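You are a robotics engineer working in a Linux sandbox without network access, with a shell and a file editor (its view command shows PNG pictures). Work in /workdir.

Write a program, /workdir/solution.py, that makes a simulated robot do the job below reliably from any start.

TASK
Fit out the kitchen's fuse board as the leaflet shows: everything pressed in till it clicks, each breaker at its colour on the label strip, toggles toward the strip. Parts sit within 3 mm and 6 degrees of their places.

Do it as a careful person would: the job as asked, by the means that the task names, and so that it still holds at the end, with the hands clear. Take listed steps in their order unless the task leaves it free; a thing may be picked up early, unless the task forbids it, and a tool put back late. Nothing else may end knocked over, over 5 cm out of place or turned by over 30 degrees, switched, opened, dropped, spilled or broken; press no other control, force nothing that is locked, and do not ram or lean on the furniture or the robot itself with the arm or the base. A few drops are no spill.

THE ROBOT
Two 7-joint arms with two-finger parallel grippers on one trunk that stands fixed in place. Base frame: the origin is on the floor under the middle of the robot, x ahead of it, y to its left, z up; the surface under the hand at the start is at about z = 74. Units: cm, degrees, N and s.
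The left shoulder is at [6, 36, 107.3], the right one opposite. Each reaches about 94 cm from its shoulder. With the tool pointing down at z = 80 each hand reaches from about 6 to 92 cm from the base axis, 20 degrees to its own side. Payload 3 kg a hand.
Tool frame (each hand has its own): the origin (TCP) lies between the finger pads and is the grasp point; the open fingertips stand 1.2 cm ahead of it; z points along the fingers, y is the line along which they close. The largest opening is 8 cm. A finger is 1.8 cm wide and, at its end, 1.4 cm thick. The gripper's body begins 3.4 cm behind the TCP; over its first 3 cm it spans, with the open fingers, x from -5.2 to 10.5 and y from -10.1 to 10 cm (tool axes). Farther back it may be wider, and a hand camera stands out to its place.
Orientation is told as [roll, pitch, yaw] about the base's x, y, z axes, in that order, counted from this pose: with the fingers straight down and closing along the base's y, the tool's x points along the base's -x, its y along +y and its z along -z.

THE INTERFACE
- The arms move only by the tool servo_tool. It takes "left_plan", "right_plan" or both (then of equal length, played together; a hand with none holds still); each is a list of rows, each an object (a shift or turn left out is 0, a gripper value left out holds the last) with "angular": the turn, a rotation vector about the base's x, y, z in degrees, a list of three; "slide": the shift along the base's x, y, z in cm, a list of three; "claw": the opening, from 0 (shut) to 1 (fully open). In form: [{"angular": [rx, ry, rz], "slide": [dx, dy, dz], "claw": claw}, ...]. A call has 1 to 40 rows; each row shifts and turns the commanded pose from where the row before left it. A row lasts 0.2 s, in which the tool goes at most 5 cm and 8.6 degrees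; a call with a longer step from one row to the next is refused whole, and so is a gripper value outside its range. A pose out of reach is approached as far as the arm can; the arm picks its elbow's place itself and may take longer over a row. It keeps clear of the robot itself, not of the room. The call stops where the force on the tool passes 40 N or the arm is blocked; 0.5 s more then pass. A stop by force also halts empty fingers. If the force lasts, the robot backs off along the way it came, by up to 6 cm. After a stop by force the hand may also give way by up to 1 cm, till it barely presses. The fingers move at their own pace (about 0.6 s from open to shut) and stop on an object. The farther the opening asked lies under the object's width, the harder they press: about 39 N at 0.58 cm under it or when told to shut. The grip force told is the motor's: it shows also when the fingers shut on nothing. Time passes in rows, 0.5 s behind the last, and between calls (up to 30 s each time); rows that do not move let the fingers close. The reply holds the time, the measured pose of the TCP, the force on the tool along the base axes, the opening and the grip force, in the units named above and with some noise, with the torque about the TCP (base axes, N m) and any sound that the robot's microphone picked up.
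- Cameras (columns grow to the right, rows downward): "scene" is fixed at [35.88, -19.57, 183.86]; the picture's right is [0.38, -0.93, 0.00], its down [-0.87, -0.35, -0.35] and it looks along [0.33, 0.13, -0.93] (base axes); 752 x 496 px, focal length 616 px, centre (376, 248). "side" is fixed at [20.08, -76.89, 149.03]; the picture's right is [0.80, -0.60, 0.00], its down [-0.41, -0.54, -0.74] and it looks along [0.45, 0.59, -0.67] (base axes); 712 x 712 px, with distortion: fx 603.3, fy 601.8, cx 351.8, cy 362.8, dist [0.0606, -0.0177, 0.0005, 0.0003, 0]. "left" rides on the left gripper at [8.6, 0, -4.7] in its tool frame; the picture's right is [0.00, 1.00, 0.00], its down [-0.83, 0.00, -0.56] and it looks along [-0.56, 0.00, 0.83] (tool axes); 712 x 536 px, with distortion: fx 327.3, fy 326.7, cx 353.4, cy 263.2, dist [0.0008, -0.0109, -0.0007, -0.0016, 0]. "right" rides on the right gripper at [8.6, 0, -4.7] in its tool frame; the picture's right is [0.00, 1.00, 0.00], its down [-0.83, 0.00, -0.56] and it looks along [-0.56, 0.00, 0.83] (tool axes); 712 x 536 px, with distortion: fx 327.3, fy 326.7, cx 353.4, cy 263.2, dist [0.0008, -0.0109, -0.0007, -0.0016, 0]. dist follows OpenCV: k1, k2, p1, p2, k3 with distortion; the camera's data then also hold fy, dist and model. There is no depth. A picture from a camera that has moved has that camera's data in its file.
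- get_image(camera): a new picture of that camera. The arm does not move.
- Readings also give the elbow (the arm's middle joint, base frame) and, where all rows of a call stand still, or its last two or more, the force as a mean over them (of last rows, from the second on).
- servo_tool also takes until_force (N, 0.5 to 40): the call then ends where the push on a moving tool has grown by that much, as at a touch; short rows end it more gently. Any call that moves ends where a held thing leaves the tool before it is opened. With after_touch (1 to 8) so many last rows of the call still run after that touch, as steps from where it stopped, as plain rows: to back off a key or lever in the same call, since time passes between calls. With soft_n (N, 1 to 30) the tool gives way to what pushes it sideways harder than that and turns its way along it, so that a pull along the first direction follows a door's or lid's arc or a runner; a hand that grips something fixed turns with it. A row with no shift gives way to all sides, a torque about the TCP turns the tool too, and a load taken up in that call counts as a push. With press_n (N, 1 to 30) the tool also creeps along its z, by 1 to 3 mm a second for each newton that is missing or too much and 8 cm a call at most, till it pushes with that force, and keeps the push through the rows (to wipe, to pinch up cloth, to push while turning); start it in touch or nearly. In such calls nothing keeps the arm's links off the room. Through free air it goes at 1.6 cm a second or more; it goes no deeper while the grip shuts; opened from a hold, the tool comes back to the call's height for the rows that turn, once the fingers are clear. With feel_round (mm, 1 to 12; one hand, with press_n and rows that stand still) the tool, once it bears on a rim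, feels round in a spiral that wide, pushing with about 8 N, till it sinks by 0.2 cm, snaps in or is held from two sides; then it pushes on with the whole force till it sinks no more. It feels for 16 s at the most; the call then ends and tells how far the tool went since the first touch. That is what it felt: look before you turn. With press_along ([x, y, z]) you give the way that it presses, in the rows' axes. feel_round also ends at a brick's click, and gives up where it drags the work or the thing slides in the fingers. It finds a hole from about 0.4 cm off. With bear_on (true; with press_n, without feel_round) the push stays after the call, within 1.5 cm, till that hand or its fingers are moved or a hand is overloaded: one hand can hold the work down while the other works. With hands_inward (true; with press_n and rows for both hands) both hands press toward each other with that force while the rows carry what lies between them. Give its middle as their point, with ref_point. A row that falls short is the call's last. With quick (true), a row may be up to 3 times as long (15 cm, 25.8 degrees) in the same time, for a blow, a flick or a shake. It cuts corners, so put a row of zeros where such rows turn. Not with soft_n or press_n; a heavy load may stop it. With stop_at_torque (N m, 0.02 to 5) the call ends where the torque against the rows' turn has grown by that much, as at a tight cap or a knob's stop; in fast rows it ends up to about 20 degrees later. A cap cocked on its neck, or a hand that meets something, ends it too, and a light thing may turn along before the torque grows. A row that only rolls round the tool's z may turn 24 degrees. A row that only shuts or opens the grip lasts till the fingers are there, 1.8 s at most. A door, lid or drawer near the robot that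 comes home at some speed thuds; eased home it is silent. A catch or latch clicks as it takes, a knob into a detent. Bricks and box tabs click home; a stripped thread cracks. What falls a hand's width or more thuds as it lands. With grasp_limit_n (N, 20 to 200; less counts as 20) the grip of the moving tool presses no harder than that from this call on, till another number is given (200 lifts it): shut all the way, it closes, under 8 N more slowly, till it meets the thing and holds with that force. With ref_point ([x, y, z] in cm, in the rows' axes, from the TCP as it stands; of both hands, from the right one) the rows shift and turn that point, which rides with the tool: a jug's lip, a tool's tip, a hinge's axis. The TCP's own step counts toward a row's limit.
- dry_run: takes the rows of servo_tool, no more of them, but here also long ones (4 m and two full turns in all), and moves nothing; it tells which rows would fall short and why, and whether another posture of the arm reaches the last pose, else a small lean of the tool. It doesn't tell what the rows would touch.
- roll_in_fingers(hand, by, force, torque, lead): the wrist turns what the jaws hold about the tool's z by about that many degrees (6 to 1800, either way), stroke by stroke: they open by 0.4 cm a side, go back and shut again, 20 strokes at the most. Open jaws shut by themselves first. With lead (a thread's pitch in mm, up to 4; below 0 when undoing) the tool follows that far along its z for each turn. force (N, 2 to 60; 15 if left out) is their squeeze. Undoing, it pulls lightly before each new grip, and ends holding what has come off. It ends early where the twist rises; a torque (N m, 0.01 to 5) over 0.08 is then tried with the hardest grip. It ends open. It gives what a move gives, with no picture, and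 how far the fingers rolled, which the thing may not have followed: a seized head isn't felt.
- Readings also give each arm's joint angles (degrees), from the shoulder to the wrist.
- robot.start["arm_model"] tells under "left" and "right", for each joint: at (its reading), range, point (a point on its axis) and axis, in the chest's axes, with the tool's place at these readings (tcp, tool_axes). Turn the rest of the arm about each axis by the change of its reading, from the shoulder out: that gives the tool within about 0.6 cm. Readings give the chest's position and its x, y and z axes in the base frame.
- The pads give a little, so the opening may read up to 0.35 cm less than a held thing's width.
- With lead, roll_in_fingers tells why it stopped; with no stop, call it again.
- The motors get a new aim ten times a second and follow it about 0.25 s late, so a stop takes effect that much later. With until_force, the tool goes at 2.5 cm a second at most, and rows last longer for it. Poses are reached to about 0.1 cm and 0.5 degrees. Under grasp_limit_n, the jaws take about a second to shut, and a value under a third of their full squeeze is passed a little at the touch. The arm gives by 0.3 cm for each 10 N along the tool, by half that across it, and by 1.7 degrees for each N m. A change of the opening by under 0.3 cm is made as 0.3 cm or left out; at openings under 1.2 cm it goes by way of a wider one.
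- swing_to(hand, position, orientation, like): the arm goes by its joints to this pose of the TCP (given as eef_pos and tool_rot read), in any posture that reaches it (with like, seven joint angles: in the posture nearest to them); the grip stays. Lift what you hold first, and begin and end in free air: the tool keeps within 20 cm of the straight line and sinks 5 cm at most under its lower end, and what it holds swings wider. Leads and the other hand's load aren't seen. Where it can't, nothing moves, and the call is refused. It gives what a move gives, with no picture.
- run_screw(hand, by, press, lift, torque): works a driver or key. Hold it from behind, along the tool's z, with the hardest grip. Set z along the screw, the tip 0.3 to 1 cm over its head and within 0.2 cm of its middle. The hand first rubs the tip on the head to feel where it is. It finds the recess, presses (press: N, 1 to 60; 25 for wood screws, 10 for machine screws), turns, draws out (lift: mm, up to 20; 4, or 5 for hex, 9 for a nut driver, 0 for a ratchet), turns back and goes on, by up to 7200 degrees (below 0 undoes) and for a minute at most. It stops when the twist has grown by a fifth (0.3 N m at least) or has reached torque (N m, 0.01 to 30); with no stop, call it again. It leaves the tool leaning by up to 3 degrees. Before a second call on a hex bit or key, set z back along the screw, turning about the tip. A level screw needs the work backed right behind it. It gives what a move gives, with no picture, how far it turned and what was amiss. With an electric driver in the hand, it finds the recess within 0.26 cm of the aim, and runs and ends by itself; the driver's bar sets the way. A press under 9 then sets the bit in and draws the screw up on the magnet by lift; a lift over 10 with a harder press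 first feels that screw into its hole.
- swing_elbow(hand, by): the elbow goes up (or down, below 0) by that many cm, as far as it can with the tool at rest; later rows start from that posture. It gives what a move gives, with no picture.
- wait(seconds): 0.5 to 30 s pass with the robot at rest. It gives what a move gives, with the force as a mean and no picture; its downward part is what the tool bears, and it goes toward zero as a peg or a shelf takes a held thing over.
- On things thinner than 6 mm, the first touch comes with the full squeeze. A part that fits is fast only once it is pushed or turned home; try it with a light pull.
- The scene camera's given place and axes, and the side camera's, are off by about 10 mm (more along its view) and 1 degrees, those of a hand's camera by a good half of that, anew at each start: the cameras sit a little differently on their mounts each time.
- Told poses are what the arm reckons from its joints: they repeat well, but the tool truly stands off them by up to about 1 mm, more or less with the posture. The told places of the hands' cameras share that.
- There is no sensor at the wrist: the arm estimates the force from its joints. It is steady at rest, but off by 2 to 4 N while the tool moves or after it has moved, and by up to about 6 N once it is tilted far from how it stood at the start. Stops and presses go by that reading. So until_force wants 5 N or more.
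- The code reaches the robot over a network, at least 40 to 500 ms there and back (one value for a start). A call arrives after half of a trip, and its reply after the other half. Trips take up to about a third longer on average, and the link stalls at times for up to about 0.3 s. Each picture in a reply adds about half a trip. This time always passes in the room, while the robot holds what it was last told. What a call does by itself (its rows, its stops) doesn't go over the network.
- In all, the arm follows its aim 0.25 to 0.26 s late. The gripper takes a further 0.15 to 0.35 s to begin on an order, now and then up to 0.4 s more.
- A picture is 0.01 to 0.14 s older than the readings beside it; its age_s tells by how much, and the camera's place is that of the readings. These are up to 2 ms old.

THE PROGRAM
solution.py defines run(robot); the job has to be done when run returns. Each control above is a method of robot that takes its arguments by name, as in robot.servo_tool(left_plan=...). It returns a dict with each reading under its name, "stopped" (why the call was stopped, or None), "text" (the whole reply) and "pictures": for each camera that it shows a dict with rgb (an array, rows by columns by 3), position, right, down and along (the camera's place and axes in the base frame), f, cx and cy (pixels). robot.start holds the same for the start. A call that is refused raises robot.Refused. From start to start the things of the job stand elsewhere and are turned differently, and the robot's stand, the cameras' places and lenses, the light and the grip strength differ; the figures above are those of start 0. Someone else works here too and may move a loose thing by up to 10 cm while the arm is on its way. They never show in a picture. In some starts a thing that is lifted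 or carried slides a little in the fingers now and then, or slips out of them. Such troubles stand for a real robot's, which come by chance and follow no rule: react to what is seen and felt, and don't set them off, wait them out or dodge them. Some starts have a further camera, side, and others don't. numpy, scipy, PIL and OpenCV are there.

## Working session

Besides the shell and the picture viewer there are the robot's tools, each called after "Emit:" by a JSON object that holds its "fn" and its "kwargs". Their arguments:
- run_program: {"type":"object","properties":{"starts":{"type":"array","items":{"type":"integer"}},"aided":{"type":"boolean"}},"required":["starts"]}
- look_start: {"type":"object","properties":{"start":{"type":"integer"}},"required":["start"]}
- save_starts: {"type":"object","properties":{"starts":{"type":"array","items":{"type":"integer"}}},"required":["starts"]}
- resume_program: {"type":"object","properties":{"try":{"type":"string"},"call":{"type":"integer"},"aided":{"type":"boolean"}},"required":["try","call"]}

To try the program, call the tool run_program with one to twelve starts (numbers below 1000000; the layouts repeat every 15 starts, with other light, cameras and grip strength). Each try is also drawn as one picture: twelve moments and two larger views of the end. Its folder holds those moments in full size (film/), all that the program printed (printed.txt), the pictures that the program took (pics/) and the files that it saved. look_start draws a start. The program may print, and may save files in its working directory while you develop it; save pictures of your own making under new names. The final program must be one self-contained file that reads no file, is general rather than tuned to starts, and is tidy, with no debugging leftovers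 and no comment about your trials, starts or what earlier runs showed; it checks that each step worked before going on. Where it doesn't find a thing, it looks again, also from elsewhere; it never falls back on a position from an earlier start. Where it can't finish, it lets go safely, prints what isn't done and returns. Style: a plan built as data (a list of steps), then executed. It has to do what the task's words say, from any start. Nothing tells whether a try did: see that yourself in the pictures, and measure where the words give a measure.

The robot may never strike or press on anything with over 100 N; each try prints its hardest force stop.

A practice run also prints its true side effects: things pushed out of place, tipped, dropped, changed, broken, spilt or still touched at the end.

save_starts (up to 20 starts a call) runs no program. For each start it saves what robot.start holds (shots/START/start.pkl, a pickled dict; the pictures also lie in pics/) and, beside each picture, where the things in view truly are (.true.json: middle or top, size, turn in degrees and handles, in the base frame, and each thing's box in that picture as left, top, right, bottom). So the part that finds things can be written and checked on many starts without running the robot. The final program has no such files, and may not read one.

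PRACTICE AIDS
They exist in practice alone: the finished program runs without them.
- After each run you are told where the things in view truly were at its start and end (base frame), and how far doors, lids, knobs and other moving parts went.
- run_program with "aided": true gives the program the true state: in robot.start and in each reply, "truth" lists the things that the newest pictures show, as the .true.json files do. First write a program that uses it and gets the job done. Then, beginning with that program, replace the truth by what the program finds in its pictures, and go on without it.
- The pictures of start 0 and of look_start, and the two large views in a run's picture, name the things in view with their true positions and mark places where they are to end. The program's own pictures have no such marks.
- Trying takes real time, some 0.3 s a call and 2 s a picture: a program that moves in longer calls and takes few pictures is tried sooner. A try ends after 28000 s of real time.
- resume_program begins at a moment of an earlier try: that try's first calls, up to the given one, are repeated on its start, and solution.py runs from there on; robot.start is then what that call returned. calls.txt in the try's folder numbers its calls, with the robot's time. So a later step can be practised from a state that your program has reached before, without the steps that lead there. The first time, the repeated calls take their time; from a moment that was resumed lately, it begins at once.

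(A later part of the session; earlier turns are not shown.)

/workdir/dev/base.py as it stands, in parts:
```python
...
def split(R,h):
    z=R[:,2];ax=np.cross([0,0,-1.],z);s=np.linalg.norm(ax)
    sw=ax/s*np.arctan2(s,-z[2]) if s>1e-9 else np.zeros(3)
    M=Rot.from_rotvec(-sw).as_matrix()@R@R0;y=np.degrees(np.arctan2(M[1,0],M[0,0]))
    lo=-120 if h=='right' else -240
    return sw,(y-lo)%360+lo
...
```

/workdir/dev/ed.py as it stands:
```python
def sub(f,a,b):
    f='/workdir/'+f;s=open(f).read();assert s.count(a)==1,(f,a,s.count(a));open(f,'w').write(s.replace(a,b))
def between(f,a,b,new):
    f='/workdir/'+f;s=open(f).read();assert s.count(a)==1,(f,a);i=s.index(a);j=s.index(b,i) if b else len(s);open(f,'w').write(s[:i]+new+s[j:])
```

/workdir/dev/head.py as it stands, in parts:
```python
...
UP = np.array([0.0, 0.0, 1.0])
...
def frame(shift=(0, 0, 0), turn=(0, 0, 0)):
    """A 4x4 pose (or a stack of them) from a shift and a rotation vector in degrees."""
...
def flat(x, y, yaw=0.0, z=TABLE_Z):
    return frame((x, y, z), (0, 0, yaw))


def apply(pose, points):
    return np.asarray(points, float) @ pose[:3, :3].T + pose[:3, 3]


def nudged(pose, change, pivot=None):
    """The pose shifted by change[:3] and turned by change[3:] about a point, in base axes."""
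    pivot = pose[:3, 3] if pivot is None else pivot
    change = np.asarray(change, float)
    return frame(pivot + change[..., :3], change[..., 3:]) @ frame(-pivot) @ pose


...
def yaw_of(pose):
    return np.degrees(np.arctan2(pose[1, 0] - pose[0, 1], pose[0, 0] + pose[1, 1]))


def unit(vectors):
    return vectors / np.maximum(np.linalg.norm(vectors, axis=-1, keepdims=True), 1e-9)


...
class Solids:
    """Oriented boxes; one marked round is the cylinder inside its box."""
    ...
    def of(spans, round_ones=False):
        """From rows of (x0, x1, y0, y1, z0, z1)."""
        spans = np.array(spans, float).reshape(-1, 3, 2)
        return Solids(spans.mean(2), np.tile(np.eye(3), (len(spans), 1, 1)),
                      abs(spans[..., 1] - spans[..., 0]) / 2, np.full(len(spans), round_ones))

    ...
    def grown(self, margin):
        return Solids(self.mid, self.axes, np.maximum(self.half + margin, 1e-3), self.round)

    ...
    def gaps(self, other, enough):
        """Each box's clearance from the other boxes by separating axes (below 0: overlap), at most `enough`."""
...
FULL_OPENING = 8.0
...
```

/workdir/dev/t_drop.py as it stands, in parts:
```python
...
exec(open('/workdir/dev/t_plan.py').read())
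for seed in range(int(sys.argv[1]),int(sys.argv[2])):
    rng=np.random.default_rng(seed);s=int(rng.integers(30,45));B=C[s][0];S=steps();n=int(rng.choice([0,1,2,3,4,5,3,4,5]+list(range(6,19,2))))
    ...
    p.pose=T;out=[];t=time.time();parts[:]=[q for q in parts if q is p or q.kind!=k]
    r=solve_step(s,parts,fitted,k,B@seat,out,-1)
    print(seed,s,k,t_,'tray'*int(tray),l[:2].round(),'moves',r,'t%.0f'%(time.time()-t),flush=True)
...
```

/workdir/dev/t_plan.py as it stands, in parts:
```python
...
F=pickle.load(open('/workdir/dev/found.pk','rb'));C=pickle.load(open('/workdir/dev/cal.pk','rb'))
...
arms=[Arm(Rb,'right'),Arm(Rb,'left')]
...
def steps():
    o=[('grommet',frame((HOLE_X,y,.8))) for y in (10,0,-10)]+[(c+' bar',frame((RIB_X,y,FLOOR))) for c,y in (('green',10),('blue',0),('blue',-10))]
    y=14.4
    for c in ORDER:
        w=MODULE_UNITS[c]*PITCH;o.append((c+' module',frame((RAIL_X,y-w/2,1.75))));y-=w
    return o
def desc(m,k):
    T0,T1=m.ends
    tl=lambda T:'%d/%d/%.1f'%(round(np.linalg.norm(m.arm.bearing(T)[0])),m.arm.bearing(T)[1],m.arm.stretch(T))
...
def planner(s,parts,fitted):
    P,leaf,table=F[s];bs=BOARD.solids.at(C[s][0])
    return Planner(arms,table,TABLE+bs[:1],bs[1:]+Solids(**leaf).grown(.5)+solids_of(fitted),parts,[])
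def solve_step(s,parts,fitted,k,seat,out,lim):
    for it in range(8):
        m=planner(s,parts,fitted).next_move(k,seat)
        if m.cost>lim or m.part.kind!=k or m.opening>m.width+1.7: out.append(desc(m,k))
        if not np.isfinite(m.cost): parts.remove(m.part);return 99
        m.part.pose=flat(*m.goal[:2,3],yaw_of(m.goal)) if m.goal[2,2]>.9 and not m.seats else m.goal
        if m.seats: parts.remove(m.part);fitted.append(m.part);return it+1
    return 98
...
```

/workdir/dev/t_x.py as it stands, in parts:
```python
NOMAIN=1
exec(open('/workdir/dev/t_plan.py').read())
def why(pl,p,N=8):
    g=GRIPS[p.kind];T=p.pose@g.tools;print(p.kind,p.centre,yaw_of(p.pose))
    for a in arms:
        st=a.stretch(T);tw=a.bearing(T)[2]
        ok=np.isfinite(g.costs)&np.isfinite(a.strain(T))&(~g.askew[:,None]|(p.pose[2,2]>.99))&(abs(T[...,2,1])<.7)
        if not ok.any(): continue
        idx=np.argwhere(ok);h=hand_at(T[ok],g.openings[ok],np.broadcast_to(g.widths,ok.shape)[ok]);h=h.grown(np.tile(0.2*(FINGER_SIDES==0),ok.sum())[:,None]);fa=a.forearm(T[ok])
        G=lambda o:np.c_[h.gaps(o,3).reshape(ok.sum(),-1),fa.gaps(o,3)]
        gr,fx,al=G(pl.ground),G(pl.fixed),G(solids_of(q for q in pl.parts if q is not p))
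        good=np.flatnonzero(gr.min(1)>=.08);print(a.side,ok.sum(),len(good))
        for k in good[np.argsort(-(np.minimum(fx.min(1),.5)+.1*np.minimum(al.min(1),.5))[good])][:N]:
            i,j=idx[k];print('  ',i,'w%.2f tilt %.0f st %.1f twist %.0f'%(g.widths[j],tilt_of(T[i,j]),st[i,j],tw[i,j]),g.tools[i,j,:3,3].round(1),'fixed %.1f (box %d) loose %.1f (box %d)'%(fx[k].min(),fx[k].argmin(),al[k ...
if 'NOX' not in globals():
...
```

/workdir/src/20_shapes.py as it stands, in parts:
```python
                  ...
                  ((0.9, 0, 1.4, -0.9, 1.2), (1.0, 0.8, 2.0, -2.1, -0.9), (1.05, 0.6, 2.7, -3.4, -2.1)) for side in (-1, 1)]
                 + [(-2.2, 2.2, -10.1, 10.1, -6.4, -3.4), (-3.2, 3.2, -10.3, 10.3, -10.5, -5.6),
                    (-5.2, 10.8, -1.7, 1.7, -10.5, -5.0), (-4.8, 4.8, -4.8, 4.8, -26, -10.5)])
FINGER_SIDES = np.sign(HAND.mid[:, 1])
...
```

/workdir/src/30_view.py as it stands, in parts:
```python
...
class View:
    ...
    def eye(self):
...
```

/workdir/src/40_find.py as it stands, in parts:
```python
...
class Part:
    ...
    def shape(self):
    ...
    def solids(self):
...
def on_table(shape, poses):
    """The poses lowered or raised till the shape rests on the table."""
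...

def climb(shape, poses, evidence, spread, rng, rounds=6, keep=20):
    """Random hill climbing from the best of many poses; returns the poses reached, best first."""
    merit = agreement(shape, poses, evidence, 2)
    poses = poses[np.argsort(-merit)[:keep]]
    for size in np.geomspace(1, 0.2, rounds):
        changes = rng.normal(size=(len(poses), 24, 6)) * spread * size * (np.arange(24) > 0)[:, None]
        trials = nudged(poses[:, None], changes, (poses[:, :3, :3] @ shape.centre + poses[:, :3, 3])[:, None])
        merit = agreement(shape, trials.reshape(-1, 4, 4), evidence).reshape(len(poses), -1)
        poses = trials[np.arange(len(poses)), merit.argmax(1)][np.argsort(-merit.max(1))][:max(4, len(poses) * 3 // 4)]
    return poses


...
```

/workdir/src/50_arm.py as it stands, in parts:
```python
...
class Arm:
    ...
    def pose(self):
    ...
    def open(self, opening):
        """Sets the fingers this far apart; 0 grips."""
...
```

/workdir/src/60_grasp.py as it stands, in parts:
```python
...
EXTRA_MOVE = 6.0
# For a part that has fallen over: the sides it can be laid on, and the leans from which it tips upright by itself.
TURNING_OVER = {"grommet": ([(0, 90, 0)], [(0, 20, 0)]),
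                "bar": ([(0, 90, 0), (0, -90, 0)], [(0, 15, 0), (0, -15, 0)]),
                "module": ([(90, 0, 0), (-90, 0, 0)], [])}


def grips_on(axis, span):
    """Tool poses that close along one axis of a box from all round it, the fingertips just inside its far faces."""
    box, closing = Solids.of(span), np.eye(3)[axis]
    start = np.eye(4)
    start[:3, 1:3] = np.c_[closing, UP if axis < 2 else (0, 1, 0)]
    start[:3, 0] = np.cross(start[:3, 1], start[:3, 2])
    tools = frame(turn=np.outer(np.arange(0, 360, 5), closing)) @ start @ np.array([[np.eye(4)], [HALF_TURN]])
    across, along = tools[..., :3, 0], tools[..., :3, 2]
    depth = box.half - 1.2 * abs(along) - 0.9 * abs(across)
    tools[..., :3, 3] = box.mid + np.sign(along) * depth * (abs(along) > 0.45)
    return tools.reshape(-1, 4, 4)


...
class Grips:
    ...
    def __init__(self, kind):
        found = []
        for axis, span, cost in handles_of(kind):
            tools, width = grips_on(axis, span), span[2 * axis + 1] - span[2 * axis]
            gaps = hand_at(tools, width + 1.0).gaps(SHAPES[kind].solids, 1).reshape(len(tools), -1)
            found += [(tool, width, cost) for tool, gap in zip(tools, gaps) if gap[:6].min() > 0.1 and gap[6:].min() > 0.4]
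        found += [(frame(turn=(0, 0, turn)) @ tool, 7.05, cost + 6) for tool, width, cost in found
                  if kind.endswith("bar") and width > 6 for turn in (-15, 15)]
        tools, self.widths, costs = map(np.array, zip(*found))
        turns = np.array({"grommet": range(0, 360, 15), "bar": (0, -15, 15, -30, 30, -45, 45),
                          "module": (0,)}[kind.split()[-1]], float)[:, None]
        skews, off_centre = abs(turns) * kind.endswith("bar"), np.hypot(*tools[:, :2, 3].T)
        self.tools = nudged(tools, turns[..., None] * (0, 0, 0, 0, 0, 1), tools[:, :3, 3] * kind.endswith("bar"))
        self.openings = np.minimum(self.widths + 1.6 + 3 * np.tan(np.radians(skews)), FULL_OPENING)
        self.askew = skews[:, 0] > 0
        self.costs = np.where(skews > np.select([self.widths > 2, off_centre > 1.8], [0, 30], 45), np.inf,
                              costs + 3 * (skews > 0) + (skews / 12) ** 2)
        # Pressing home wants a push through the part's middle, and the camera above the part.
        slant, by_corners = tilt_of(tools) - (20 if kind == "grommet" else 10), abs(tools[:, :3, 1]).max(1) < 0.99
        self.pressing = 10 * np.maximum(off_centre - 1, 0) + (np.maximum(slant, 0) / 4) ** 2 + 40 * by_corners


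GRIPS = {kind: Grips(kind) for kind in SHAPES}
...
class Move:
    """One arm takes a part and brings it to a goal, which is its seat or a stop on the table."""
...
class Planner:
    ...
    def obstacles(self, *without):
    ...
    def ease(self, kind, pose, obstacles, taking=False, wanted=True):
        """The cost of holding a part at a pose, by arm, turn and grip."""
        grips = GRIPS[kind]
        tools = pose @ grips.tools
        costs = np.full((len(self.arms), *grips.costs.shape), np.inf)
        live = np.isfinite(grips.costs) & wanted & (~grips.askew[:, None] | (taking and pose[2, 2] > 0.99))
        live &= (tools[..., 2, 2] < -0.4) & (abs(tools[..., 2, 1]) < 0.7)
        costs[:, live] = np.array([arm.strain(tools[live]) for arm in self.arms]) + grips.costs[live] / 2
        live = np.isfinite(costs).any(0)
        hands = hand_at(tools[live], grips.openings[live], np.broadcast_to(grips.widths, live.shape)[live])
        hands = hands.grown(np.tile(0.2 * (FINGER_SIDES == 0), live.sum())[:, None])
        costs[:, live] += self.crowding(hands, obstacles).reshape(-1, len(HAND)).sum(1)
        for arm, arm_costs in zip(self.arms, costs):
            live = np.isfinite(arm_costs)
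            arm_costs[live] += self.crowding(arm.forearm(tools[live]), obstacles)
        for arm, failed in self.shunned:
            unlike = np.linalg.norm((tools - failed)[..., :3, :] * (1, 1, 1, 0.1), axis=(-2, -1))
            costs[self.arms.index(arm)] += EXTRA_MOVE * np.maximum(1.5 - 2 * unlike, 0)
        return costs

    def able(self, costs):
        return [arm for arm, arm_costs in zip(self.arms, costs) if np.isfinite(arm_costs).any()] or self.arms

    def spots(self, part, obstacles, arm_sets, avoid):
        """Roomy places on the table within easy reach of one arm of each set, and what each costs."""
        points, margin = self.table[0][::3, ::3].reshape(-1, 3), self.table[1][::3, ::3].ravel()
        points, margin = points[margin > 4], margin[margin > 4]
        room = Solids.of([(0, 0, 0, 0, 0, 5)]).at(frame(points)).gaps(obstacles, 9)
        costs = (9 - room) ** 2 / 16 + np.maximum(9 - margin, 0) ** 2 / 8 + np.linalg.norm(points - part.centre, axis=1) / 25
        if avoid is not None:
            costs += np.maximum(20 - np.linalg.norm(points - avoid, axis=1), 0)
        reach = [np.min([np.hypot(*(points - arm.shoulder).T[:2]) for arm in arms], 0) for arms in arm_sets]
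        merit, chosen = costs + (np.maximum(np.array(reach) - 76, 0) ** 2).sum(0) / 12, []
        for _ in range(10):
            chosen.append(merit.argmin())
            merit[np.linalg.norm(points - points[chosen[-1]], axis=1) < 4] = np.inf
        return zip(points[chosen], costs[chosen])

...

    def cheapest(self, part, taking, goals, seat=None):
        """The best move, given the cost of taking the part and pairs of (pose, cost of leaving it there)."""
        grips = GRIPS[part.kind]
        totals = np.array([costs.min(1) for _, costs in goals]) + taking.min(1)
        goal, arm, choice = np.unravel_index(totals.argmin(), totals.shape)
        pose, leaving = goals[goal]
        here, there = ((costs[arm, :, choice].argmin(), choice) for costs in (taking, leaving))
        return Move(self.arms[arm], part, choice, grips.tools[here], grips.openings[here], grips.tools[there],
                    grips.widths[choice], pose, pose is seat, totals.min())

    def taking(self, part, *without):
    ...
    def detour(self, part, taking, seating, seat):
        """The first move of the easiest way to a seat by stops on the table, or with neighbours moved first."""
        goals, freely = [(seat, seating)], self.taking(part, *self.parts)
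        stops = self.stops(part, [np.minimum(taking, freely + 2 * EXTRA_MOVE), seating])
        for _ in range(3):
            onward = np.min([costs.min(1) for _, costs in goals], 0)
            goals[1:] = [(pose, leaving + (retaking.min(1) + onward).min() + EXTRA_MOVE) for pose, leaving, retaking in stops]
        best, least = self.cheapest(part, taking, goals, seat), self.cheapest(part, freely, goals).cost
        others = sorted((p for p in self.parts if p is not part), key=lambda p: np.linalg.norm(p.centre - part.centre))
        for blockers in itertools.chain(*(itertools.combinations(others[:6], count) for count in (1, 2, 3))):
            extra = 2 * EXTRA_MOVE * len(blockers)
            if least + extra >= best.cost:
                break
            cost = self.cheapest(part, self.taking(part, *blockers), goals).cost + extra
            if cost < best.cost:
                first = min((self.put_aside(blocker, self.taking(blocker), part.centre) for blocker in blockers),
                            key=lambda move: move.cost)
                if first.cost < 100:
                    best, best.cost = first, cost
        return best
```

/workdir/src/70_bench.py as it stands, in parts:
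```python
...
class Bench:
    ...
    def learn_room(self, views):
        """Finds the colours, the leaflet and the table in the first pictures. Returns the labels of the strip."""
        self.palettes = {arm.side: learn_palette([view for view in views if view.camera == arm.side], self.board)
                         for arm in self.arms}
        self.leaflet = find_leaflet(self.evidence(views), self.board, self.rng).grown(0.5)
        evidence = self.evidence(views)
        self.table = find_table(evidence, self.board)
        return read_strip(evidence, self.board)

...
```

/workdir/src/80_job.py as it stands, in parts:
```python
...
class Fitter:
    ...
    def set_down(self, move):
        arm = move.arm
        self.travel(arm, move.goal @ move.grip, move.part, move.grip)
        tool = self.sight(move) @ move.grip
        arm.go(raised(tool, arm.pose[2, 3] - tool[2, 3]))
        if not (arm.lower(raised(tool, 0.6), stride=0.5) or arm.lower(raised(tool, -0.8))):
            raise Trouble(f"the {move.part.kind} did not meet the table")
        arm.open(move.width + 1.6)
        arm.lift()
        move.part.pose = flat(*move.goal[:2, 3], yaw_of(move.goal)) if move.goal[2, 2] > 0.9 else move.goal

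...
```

```bash
cd /workdir; cat > dev/t_y.py <<'E'
NOX=1
exec(open('/workdir/dev/t_x.py').read())
parts=[Part(k,p) for k,p in F[44][0]];fitted=[];out=[]
for k,seat in steps()[:4]: solve_step(44,parts,fitted,k,C[44][0]@seat,out,0)
pl=planner(44,parts,fitted);seat=C[44][0]@steps()[4][1]
for p in parts:
    if p.kind=='blue bar':
        s=1.5*pl.ease(p.kind,seat,pl.obstacles(p))+GRIPS[p.kind].pressing;t=pl.taking(p)
        print(p.centre,s.min((1,2)),t.min((1,2)),desc(pl.detour(p,t,s,seat),p.kind))
print([(p.kind,p.centre) for p in fitted])
why(pl,Part('blue bar',seat),3)
E
python3 dev/t_y.py
```

```text
[84.486  5.325 75.25 ] [  0.017 137.133] [  inf 8.685]   blue bar: r (84,5) w7.0/8.0 o0.0 180/50/96.0 -> seat 0/180/84.1 cinf
[80.768 18.352 75.304] [  0.017 137.133] [  inf 1.892]   blue bar: r (81,18) w7.0/8.0 o0.0 179/60/99.4 -> seat 0/180/84.1 cinf
[('grommet', array([83.295, -6.93 , 75.625])), ('grommet', array([ 83.296, -16.93 ,  75.625])), ('grommet', array([ 83.296, -26.93 ,  75.625]))]
blue bar [ 78.696 -16.93   76.8  ] 0.0011305943885880423
right 2036 1586
   0 w7.00 tilt 5 st 68.7 twist 120 [0.  0.  1.6] fixed 1.5 (box 1) loose 3.0 (box 0)
   0 w7.00 tilt 10 st 70.4 twist -60 [0.  0.  2.2] fixed 1.5 (box 0) loose 3.0 (box 0)
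   0 w7.00 tilt 50 st 58.0 twist 120 [-0.2  0.   2.3] fixed 0.5 (box 8) loose 3.0 (box 0)
left 41 7
   0 w7.05 tilt 45 st 71.8 twist 114 [-1.   0.3  1.8] fixed 0.6 (box 8) loose 3.0 (box 0)
   6 w1.40 tilt 40 st 71.8 twist 145 [0.  1.4 2.3] fixed 0.3 (box 1) loose 0.8 (box 10)
   6 w1.40 tilt 45 st 71.5 twist 145 [0.  1.4 2.3] fixed 0.3 (box 1) loose -0.6 (box 10)
```

```bash
cd /workdir; cat > /tmp/e.py <<'E'
exec(open('/workdir/dev/ed.py').read())
f='src/60_grasp.py'
sub(f,"""        return [arm for arm, arm_costs in zip(self.arms, costs) if np.isfinite(arm_costs).any()] or self.arms""",
"""        return [arm for arm, arm_costs in zip(self.arms, costs) if arm_costs.min() <= costs.min() + EXTRA_MOVE]""")
sub(f,'''"module": ([(90, 0, 0), (-90, 0, 0)], [])}''','''"module": ([(90, 0, 0), (-90, 0, 0), (0, 90, 0), (0, -90, 0)], [])}''')
sub(f,"40 * by_corners","100 * by_corners")
sub('src/20_shapes.py',"(-3.2, 3.2, -10.3, 10.3, -10.5, -5.6),\n                    (-5.2, 10.8, -1.7, 1.7, -10.5, -5.0), (-4.8, 4.8, -4.8, 4.8, -26, -10.5)])",
"(-2.6, 2.6, -10.3, 10.3, -10.5, -5.6),\n                    (-5.2, 10.8, -1.7, 1.7, -10.5, -5.0), (-4.8, 4.8, -4.8, 4.8, -26, -9.5)])")
sub('src/70_bench.py',"self.rng).grown(0.5)","self.rng).grown(0.25)")
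sub('dev/t_plan.py',"Solids(**leaf).grown(.5)","Solids(**leaf).grown(.25)")
sub('dev/t_drop.py',"exec(open('/workdir/dev/t_plan.py').read())","NOX=1\nexec(open('/workdir/dev/t_x.py').read())")
sub('dev/t_drop.py',"for seed in range(int(sys.argv[1]),int(sys.argv[2])):","for seed in eval(sys.argv[1]):")
sub('dev/t_drop.py',"    r=solve_step","    if len(sys.argv)>2: print(seed,t_,l[:2].round());why(pl,p,3);continue\n    r=solve_step")
E
python3 /tmp/e.py; export OMP_NUM_THREADS=1; python3 dev/t_plan.py 44 & python3 dev/t_drop.py "[1,2,3,8,12,19,20,24]" w; wait
```

```text
1 (0, 180, 0) [ 8. 21.]
blue bar [83.426  4.423 75.25 ] 0.0
right 96 4
   0 w7.00 tilt 35 st 71.2 twist 156 [0.1 0.  0.4] fixed -1.1 (box 8) loose -3.3 (box 6)
   0 w7.00 tilt 35 st 71.2 twist 156 [0.1 0.  0.4] fixed -1.1 (box 8) loose -3.3 (box 6)
   0 w7.00 tilt 40 st 70.7 twist 156 [0.2 0.  0.4] fixed -1.4 (box 8) loose -3.6 (box 6)
left 220 96
   0 w1.40 tilt 5 st 71.7 twist 155 [0.  2.5 0.6] fixed 0.9 (box 6) loose -0.7 (box 6)
   0 w1.40 tilt 5 st 71.7 twist 155 [0.  2.5 0.6] fixed 0.9 (box 6) loose -0.7 (box 6)
   0 w1.40 tilt 10 st 71.5 twist 155 [0.  1.2 0.6] fixed 0.7 (box 6) loose -0.9 (box 8)
2 (0, 90, 0) [10. 22.]
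blue bar [85.323  5.113 74.69 ] 54.022414789921
right 7 0
left 26 9
   0 w2.50 tilt 20 st 71.6 twist 150 [-0.9  0.   1.2] fixed -0.2 (box 6) loose 1.3 (box 8)
   0 w2.50 tilt 20 st 71.6 twist -30 [-0.9  0.   1.2] fixed -0.2 (box 6) loose -0.9 (box 8)
   0 w2.50 tilt 25 st 70.6 twist 150 [-1.   0.   1.2] fixed -0.5 (box 6) loose 0.9 (box 8)
3 (0, 180, 0) [ 7. -6.]
grommet [ 81.853 -23.132  76.375] 0.0
right 1324 964
   12 w2.98 tilt 5 st 70.5 twist 118 [0.  0.  0.2] fixed 1.6 (box 1) loose 3.0 (box 0)
   10 w2.98 tilt 30 st 61.3 twist 148 [-0.1  0.  -0. ] fixed 0.8 (box 6) loose 3.0 (box 0)
   10 w2.98 tilt 5 st 70.5 twist 148 [0.  0.  0.2] fixed 1.0 (box 5) loose 3.0 (box 0)
8 (0, 90, 0) [14. 29.]
blue bar [88.873 12.382 74.69 ] 92.13138185696138
left 16 7
   0 w2.50 tilt 25 st 71.7 twist 117 [-1.   0.   1.2] fixed 1.8 (box 7) loose -0.7 (box 8)
   0 w2.50 tilt 30 st 70.8 twist 117 [-1.   0.1  1.2] fixed 1.7 (box 7) loose -1.2 (box 8)
   0 w2.50 tilt 35 st 70.1 twist 117 [-1.   0.1  1.2] fixed 1.7 (box 7) loose -1.4 (box 8)
12 (0, 180, 0) [12. 23.]
blue bar [86.615  5.893 75.25 ] 0.0
left 128 72
   0 w1.40 tilt 15 st 71.1 twist 143 [ 0.  -2.5  0.5] fixed 0.5 (box 6) loose -0.6 (box 8)
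   0 w1.40 tilt 15 st 71.1 twist 143 [ 0.  -2.5  0.5] fixed 0.5 (box 6) loose -0.6 (box 8)
   0 w1.40 tilt 15 st 71.1 twist -37 [ 0.  -2.5  0.5] fixed 0.5 (box 6) loose -1.9 (box 8)
19 (0, -90, 0) [  7. -15.]
green bar [ 81.945 -31.708  76.24 ] -78.85239056345412
right 296 55
   0 w7.00 tilt 0 st 68.0 twist -127 [0.7 0.  1.1] fixed -0.8 (box 1) loose 2.8 (box 7)
   0 w7.00 tilt 0 st 68.0 twist 53 [0.7 0.  1.1] fixed -0.8 (box 0) loose 2.8 (box 7)
   0 w7.00 tilt 5 st 67.8 twist 53 [0.8 0.  1.1] fixed -0.8 (box 0) loose 3.0 (box 0)
20 (0, -90, 0) [14. 21.]
blue bar [88.734 13.716 74.69 ] 35.62800329467145
left 91 2
   0 w2.50 tilt 30 st 71.6 twist -6 [1.  0.1 1.2] fixed -0.2 (box 6) loose -1.2 (box 8)
   0 w7.00 tilt 40 st 71.7 twist 84 [1.  0.  1.8] fixed -2.0 (box 8) loose -0.3 (box 6)
24 (0, 180, 0) [ 5. 37.]
blue bar [79.568 19.649 75.25 ] 0.0
left 565 444
   0 w1.40 tilt 5 st 68.9 twist 67 [ 0.  -2.5  0.6] fixed 3.0 (box 0) loose 0.4 (box 7)
   0 w1.40 tilt 5 st 68.9 twist 67 [ 0.  -2.5  0.6] fixed 3.0 (box 0) loose 0.4 (box 7)
   0 w1.40 tilt 0 st 68.3 twist 67 [ 0.  -2.5  0.7] fixed 3.0 (box 0) loose 0.4 (box 6)
44 moves 25 t 7.9
  blue bar: l (84,5) w1.4/3.8 o1.1 30/-59/70.6 -> [ 60. -13.] up0 30/0/60.2 c20.5
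```

```bash
cd /workdir; cat > /tmp/e.py <<'E'
exec(open('/workdir/dev/ed.py').read())
f='src/60_grasp.py'
between(f,"# For a part that has fallen over","def grips_on",'''# For a part that has fallen over: the turns that it can rest at, each with the leans from which it tips into that.
TURNING_OVER = {"grommet": {(0, 0, 0): [(0, 20, 0)], (0, 90, 0): [(0, 102, 0)]},
                "bar": {(0, 0, 0): [(0, 15, 0), (0, -15, 0)], (0, 90, 0): [(0, 110, 0)], (0, -90, 0): [(0, -110, 0)]},
                "module": {turn: [] for turn in ((0, 0, 0), (90, 0, 0), (-90, 0, 0), (0, 90, 0), (0, -90, 0))}}


''')
between(f,"        turns = np.array({","        # Pressing home",'''        spins = np.arange(0, 360, 15 if kind == "grommet" else 360)
        self.skews = np.array((0, -15, 15, -30, 30, -45, 45) if kind.endswith("bar") else 0 * spins, float)[:, None]
        self.tools = frame(turn=spins[:, None, None] * UP) @ tools
        skews, off_centre = abs(self.skews), np.hypot(*tools[:, :2, 3].T)
        self.openings = np.minimum(self.widths + 1.6 + 3 * np.tan(np.radians(skews)), FULL_OPENING)
        self.costs = np.where(skews > np.select([self.widths > 2.8, abs(tools[:, 1, 3]) > 1.8], [0, 30], 45), np.inf,
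                              costs + 3 * (skews > 0) + (skews / 12) ** 2)
''')
sub(f,"100 * by_corners\n","""100 * by_corners

    def at(self, pose):
        tools = pose @ self.tools
        return nudged(tools, self.skews[..., None] * (0, 0, 0, 0, 0, 1), tools[..., :3, 3])
""")
sub(f,"        tools = pose @ grips.tools\n","        tools = grips.at(pose)\n")
sub(f,"(~grips.askew[:, None] | (taking and pose[2, 2] > 0.99))","((grips.skews == 0) | taking)")
sub(f,"""        return Move(self.arms[arm], part, choice, grips.tools[here], grips.openings[here], grips.tools[there],
                    grips.widths[choice], pose, pose is seat, totals.min())""","""        return Move(self.arms[arm], part, choice, np.linalg.inv(part.pose) @ grips.at(part.pose)[here], grips.openings[here],
                    grips.at(np.eye(4))[there], grips.widths[choice], pose, pose is seat, totals.min())""")
between(f,"    def spots(","    def cheapest",'''    def spots(self, part, obstacles, arm_sets, avoid, count):
        """Roomy places on the table within easy reach of one arm of each set, and what each costs."""
        points, margin = self.table[0][::3, ::3].reshape(-1, 3), self.table[1][::3, ::3].ravel()
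        points, margin = points[margin > 4], margin[margin > 4]
        ample = 9 if part.standing else 13
        room = Solids.of([(0, 0, 0, 0, 0, 5)]).at(frame(points)).gaps(obstacles, ample)
        costs = (ample - room) ** 2 / 16 + np.maximum(ample - margin, 0) ** 2 / 8 + np.linalg.norm(points - part.centre, axis=1) / 25
        if avoid is not None:
            costs += np.maximum(20 - np.linalg.norm(points - avoid, axis=1), 0)
        reach = [np.min([np.hypot(*(points - arm.shoulder).T[:2]) for arm in arms], 0) for arms in arm_sets]
        merit, chosen = costs + (np.maximum(np.array(reach) - 85 + ample, 0) ** 2).sum(0) / 2, []
        for _ in range(count):
            chosen.append(merit.argmin())
            merit[np.linalg.norm(points - points[chosen[-1]], axis=1) < 4] = np.inf
        return list(zip(points[chosen], costs[chosen]))

    def stops(self, part, ends, avoid=None):
        """Poses on the table that suit the grips used at the ends, with the costs of leaving and of retaking there."""
        obstacles, arm_sets = self.obstacles(part), [self.able(costs) for costs in ends]
        wanted = np.full(len(GRIPS[part.kind].widths), not part.standing)
        for costs in ends:
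            wanted[np.argsort(costs.min((0, 1)))[:25]] = True
        if part.standing:
            rests, spots = {(0, 0, 0): []}, self.spots(part, obstacles, arm_sets, avoid, 10)
        else:
            rests = TURNING_OVER[part.kind.split()[-1]]
            spots = [spot for sets in (arm_sets, arm_sets[:1], arm_sets[-1:]) for spot in self.spots(part, obstacles, sets, avoid, 3)]
        stops, yaws = [], range(0, 360, 360 if part.standing and part.kind == "grommet" else 30)
        for (point, cost), yaw, (rest, leans) in itertools.product({tuple(p): c for p, c in spots}.items(), yaws, rests.items()):
            poses = flat(0, 0, yaw) @ frame(turn=[rest, *leans])
            poses = on_table(part.shape, frame(point - poses[:, :3, :3] @ part.shape.centre) @ poses)
            if part.shape.solids.at(poses).gaps(obstacles, 1).min() >= 1:
                costs = [self.ease(part.kind, pose, obstacles, wanted=wanted) + cost / 2 for pose in poses]
                stops += [(pose, leaving + 2 * (leaving is not costs[0]), costs[0]) for pose, leaving in zip(poses, costs)]
        return stops

''')
sub(f,"        for _ in range(3):\n            onward","        for _ in range(4):\n            onward")
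sub('src/40_find.py',"def climb(",'''def come_to_rest(shape, pose):
    """Where a part ends when it is let go on the table with a slight lean."""
    up = pose[:3, abs(pose[2, :3]).argmax()]
    lean = np.cross(up * np.sign(up[2]), UP)
    upright = nudged(pose, (0, 0, 0, *unit(lean) * np.degrees(np.arcsin(np.linalg.norm(lean)))), apply(pose, shape.centre))
    return on_table(shape, upright[None])[0]


def climb(''')
sub('src/80_job.py',"flat(*move.goal[:2, 3], yaw_of(move.goal)) if move.goal[2, 2] > 0.9 else move.goal","come_to_rest(move.part.shape, move.goal)")
sub('dev/t_plan.py',"flat(*m.goal[:2,3],yaw_of(m.goal)) if m.goal[2,2]>.9 and not m.seats else m.goal","m.goal if m.seats else come_to_rest(m.part.shape,m.goal)")
sub('dev/t_x.py',"T=p.pose@g.tools;print","T=g.at(p.pose);print")
sub('dev/t_x.py',"&(~g.askew[:,None]|(p.pose[2,2]>.99))","")
sub('dev/t_x.py',"g.tools[i,j,:3,3].round(1)","g.tools[0,j,:3,3].round(1)")
E
python3 /tmp/e.py; export OMP_NUM_THREADS=1;(timeout 570 python3 dev/t_drop.py "[1,2,3,4,8,9,12]" > /tmp/a.txt 2>&1 & timeout 570 python3 dev/t_drop.py "[13,15,16,19,20,24,26,0,5]" > /tmp/b.txt 2>&1; wait); cat /tmp/a.txt /tmp/b.txt | grep .
```

```text
1 37 blue bar (0, 180, 0)  [ 8. 21.] moves 99 t20
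  blue bar: r (83,4) w7.0/8.0 o0.0 0/48/79.3 -> seat 0/179/82.6 cinf
2 42 blue bar (0, 90, 0)  [10. 22.] moves 99 t20
  blue bar: r (85,4) w7.0/8.0 o0.0 90/54/72.6 -> seat 0/180/84.1 cinf
3 42 grommet (0, 180, 0) tray [ 7. -6.] moves 3 t26
4 40 white module (0, 180, 0)  [ -1. -22.] moves 3 t4
8 40 blue bar (0, 90, 0)  [14. 29.] moves 4 t48
9 36 purple module (0, 180, 0)  [-8. 35.] moves 3 t7
12 39 blue bar (0, 180, 0)  [12. 23.] moves 99 t23
  blue bar: r (87,6) w7.0/8.0 o0.0 0/241/82.8 -> seat 0/180/84.1 cinf
13 43 purple module (0, 180, 0)  [-16. -30.] moves 3 t4
15 43 orange module (0, 90, 0)  [ 6. 25.] moves 3 t3
16 38 red module (0, 180, 0)  [ 3. 25.] moves 6 t14
  red module: l orange module(76,13) w4.5/6.1 o0.3 0/-87/65.4 -> [79. 28.] up0 0/-90/65.0 c62.3
  red module: l blue module(64,20) w4.5/6.1 o0.3 0/-93/51.7 -> [63. 36.] up0 0/-60/48.3 c50.3
  red module: l green module(70,8) w1.7/3.3 o0.0 0/-7/61.2 -> [76. 37.] up0 0/-30/61.8 c38.6
  red module: l (78,8) w3.5/5.1 o2.5 45/-45/57.6 -> [73.  9.] up90 45/-120/63.7 c26.5
19 38 green bar (0, -90, 0) tray [  7. -15.] moves 99 t10
  green bar: r (82,-33) w7.0/8.0 o0.0 90/-78/79.3 -> seat 0/180/86.5 cinf
20 43 blue bar (0, -90, 0)  [14. 21.] moves 99 t21
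  blue bar: r (90,14) w7.0/8.0 o0.0 90/35/120.0 -> seat 0/180/86.6 cinf
24 35 blue bar (0, 180, 0)  [ 5. 37.] moves 99 t20
  blue bar: r (80,20) w7.0/8.0 o0.0 0/147/84.1 -> seat 0/179/82.6 cinf
26 42 blue bar (0, 90, 0)  [13. 25.] moves 99 t21
  blue bar: r (88,9) w7.0/8.0 o0.0 90/228/114.6 -> seat 0/180/84.1 cinf
0 42 purple module (90, 0, 0)  [-16. -27.] moves 3 t3
5 40 white module (90, 0, 0)  [ -5. -23.] moves 3 t4
```

```bash
cd /workdir; cat > /tmp/e.py <<'E'
exec(open('/workdir/dev/ed.py').read())
sub('dev/t_drop.py',"    if len(sys.argv)>2: print(seed,t_,l[:2].round());why(pl,p,3);continue\n","""    if len(sys.argv)>2:
        print(seed,t_,l[:2].round());why(pl,p,2);tk=pl.taking(p,*parts);se=1.5*pl.ease(k,B@seat,pl.obstacles(p))+GRIPS[k].pressing;st=pl.stops(p,[tk,se]);D={}
        print('free taking',tk.min((1,2)),'real',pl.taking(p).min((1,2)))
        for pose,lv,rt in st:
            key=(tuple(apply(pose,p.shape.centre)[:2].round()),round(np.degrees(np.arccos(min(1,pose[2,2])))))
            D[key]=np.minimum(D.get(key,np.inf),np.r_[(lv.min(1)+tk.min(1)).min(1),lv.min((1,2))])
        for key in sorted(D):
            if key[1] in (15,90): print('  ',np.array(key[0]),key[1],D[key].round())
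        continue
""")
E
python3 /tmp/e.py; python3 dev/t_drop.py "[26]" w
```

```text
26 (0, 90, 0) [13. 25.]
blue bar [87.527  8.486 74.69 ] -131.6488304596831
left 70 23
   0 w2.50 tilt 25 st 71.8 twist -22 [-1.   0.   1.2] fixed 1.4 (box 6) loose -2.6 (box 8)
   2 w2.50 tilt 25 st 71.3 twist 143 [-1.   0.   1.2] fixed 0.3 (box 6) loose -0.3 (box 8)
free taking [  inf 4.272] real [inf inf]
   [62. 11.] 15 [inf inf inf inf]
   [62. 11.] 90 [inf inf inf inf]
   [ 65. -69.] 15 [inf inf  4. inf]
   [ 65. -69.] 90 [inf inf  2. inf]
   [ 67. -73.] 15 [inf inf  4. inf]
   [ 67. -73.] 90 [inf inf  2. inf]
   [ 70. -69.] 15 [inf inf  4. inf]
   [ 70. -69.] 90 [inf inf  2. inf]
   [73. 44.] 15 [inf inf inf  3.]
   [73. 44.] 90 [inf  7. inf  1.]
   [76. 47.] 15 [inf inf inf  3.]
   [76. 47.] 90 [inf  7. inf  1.]
   [77. 42.] 15 [inf inf inf  3.]
   [77. 42.] 90 [inf  7. inf  1.]
```

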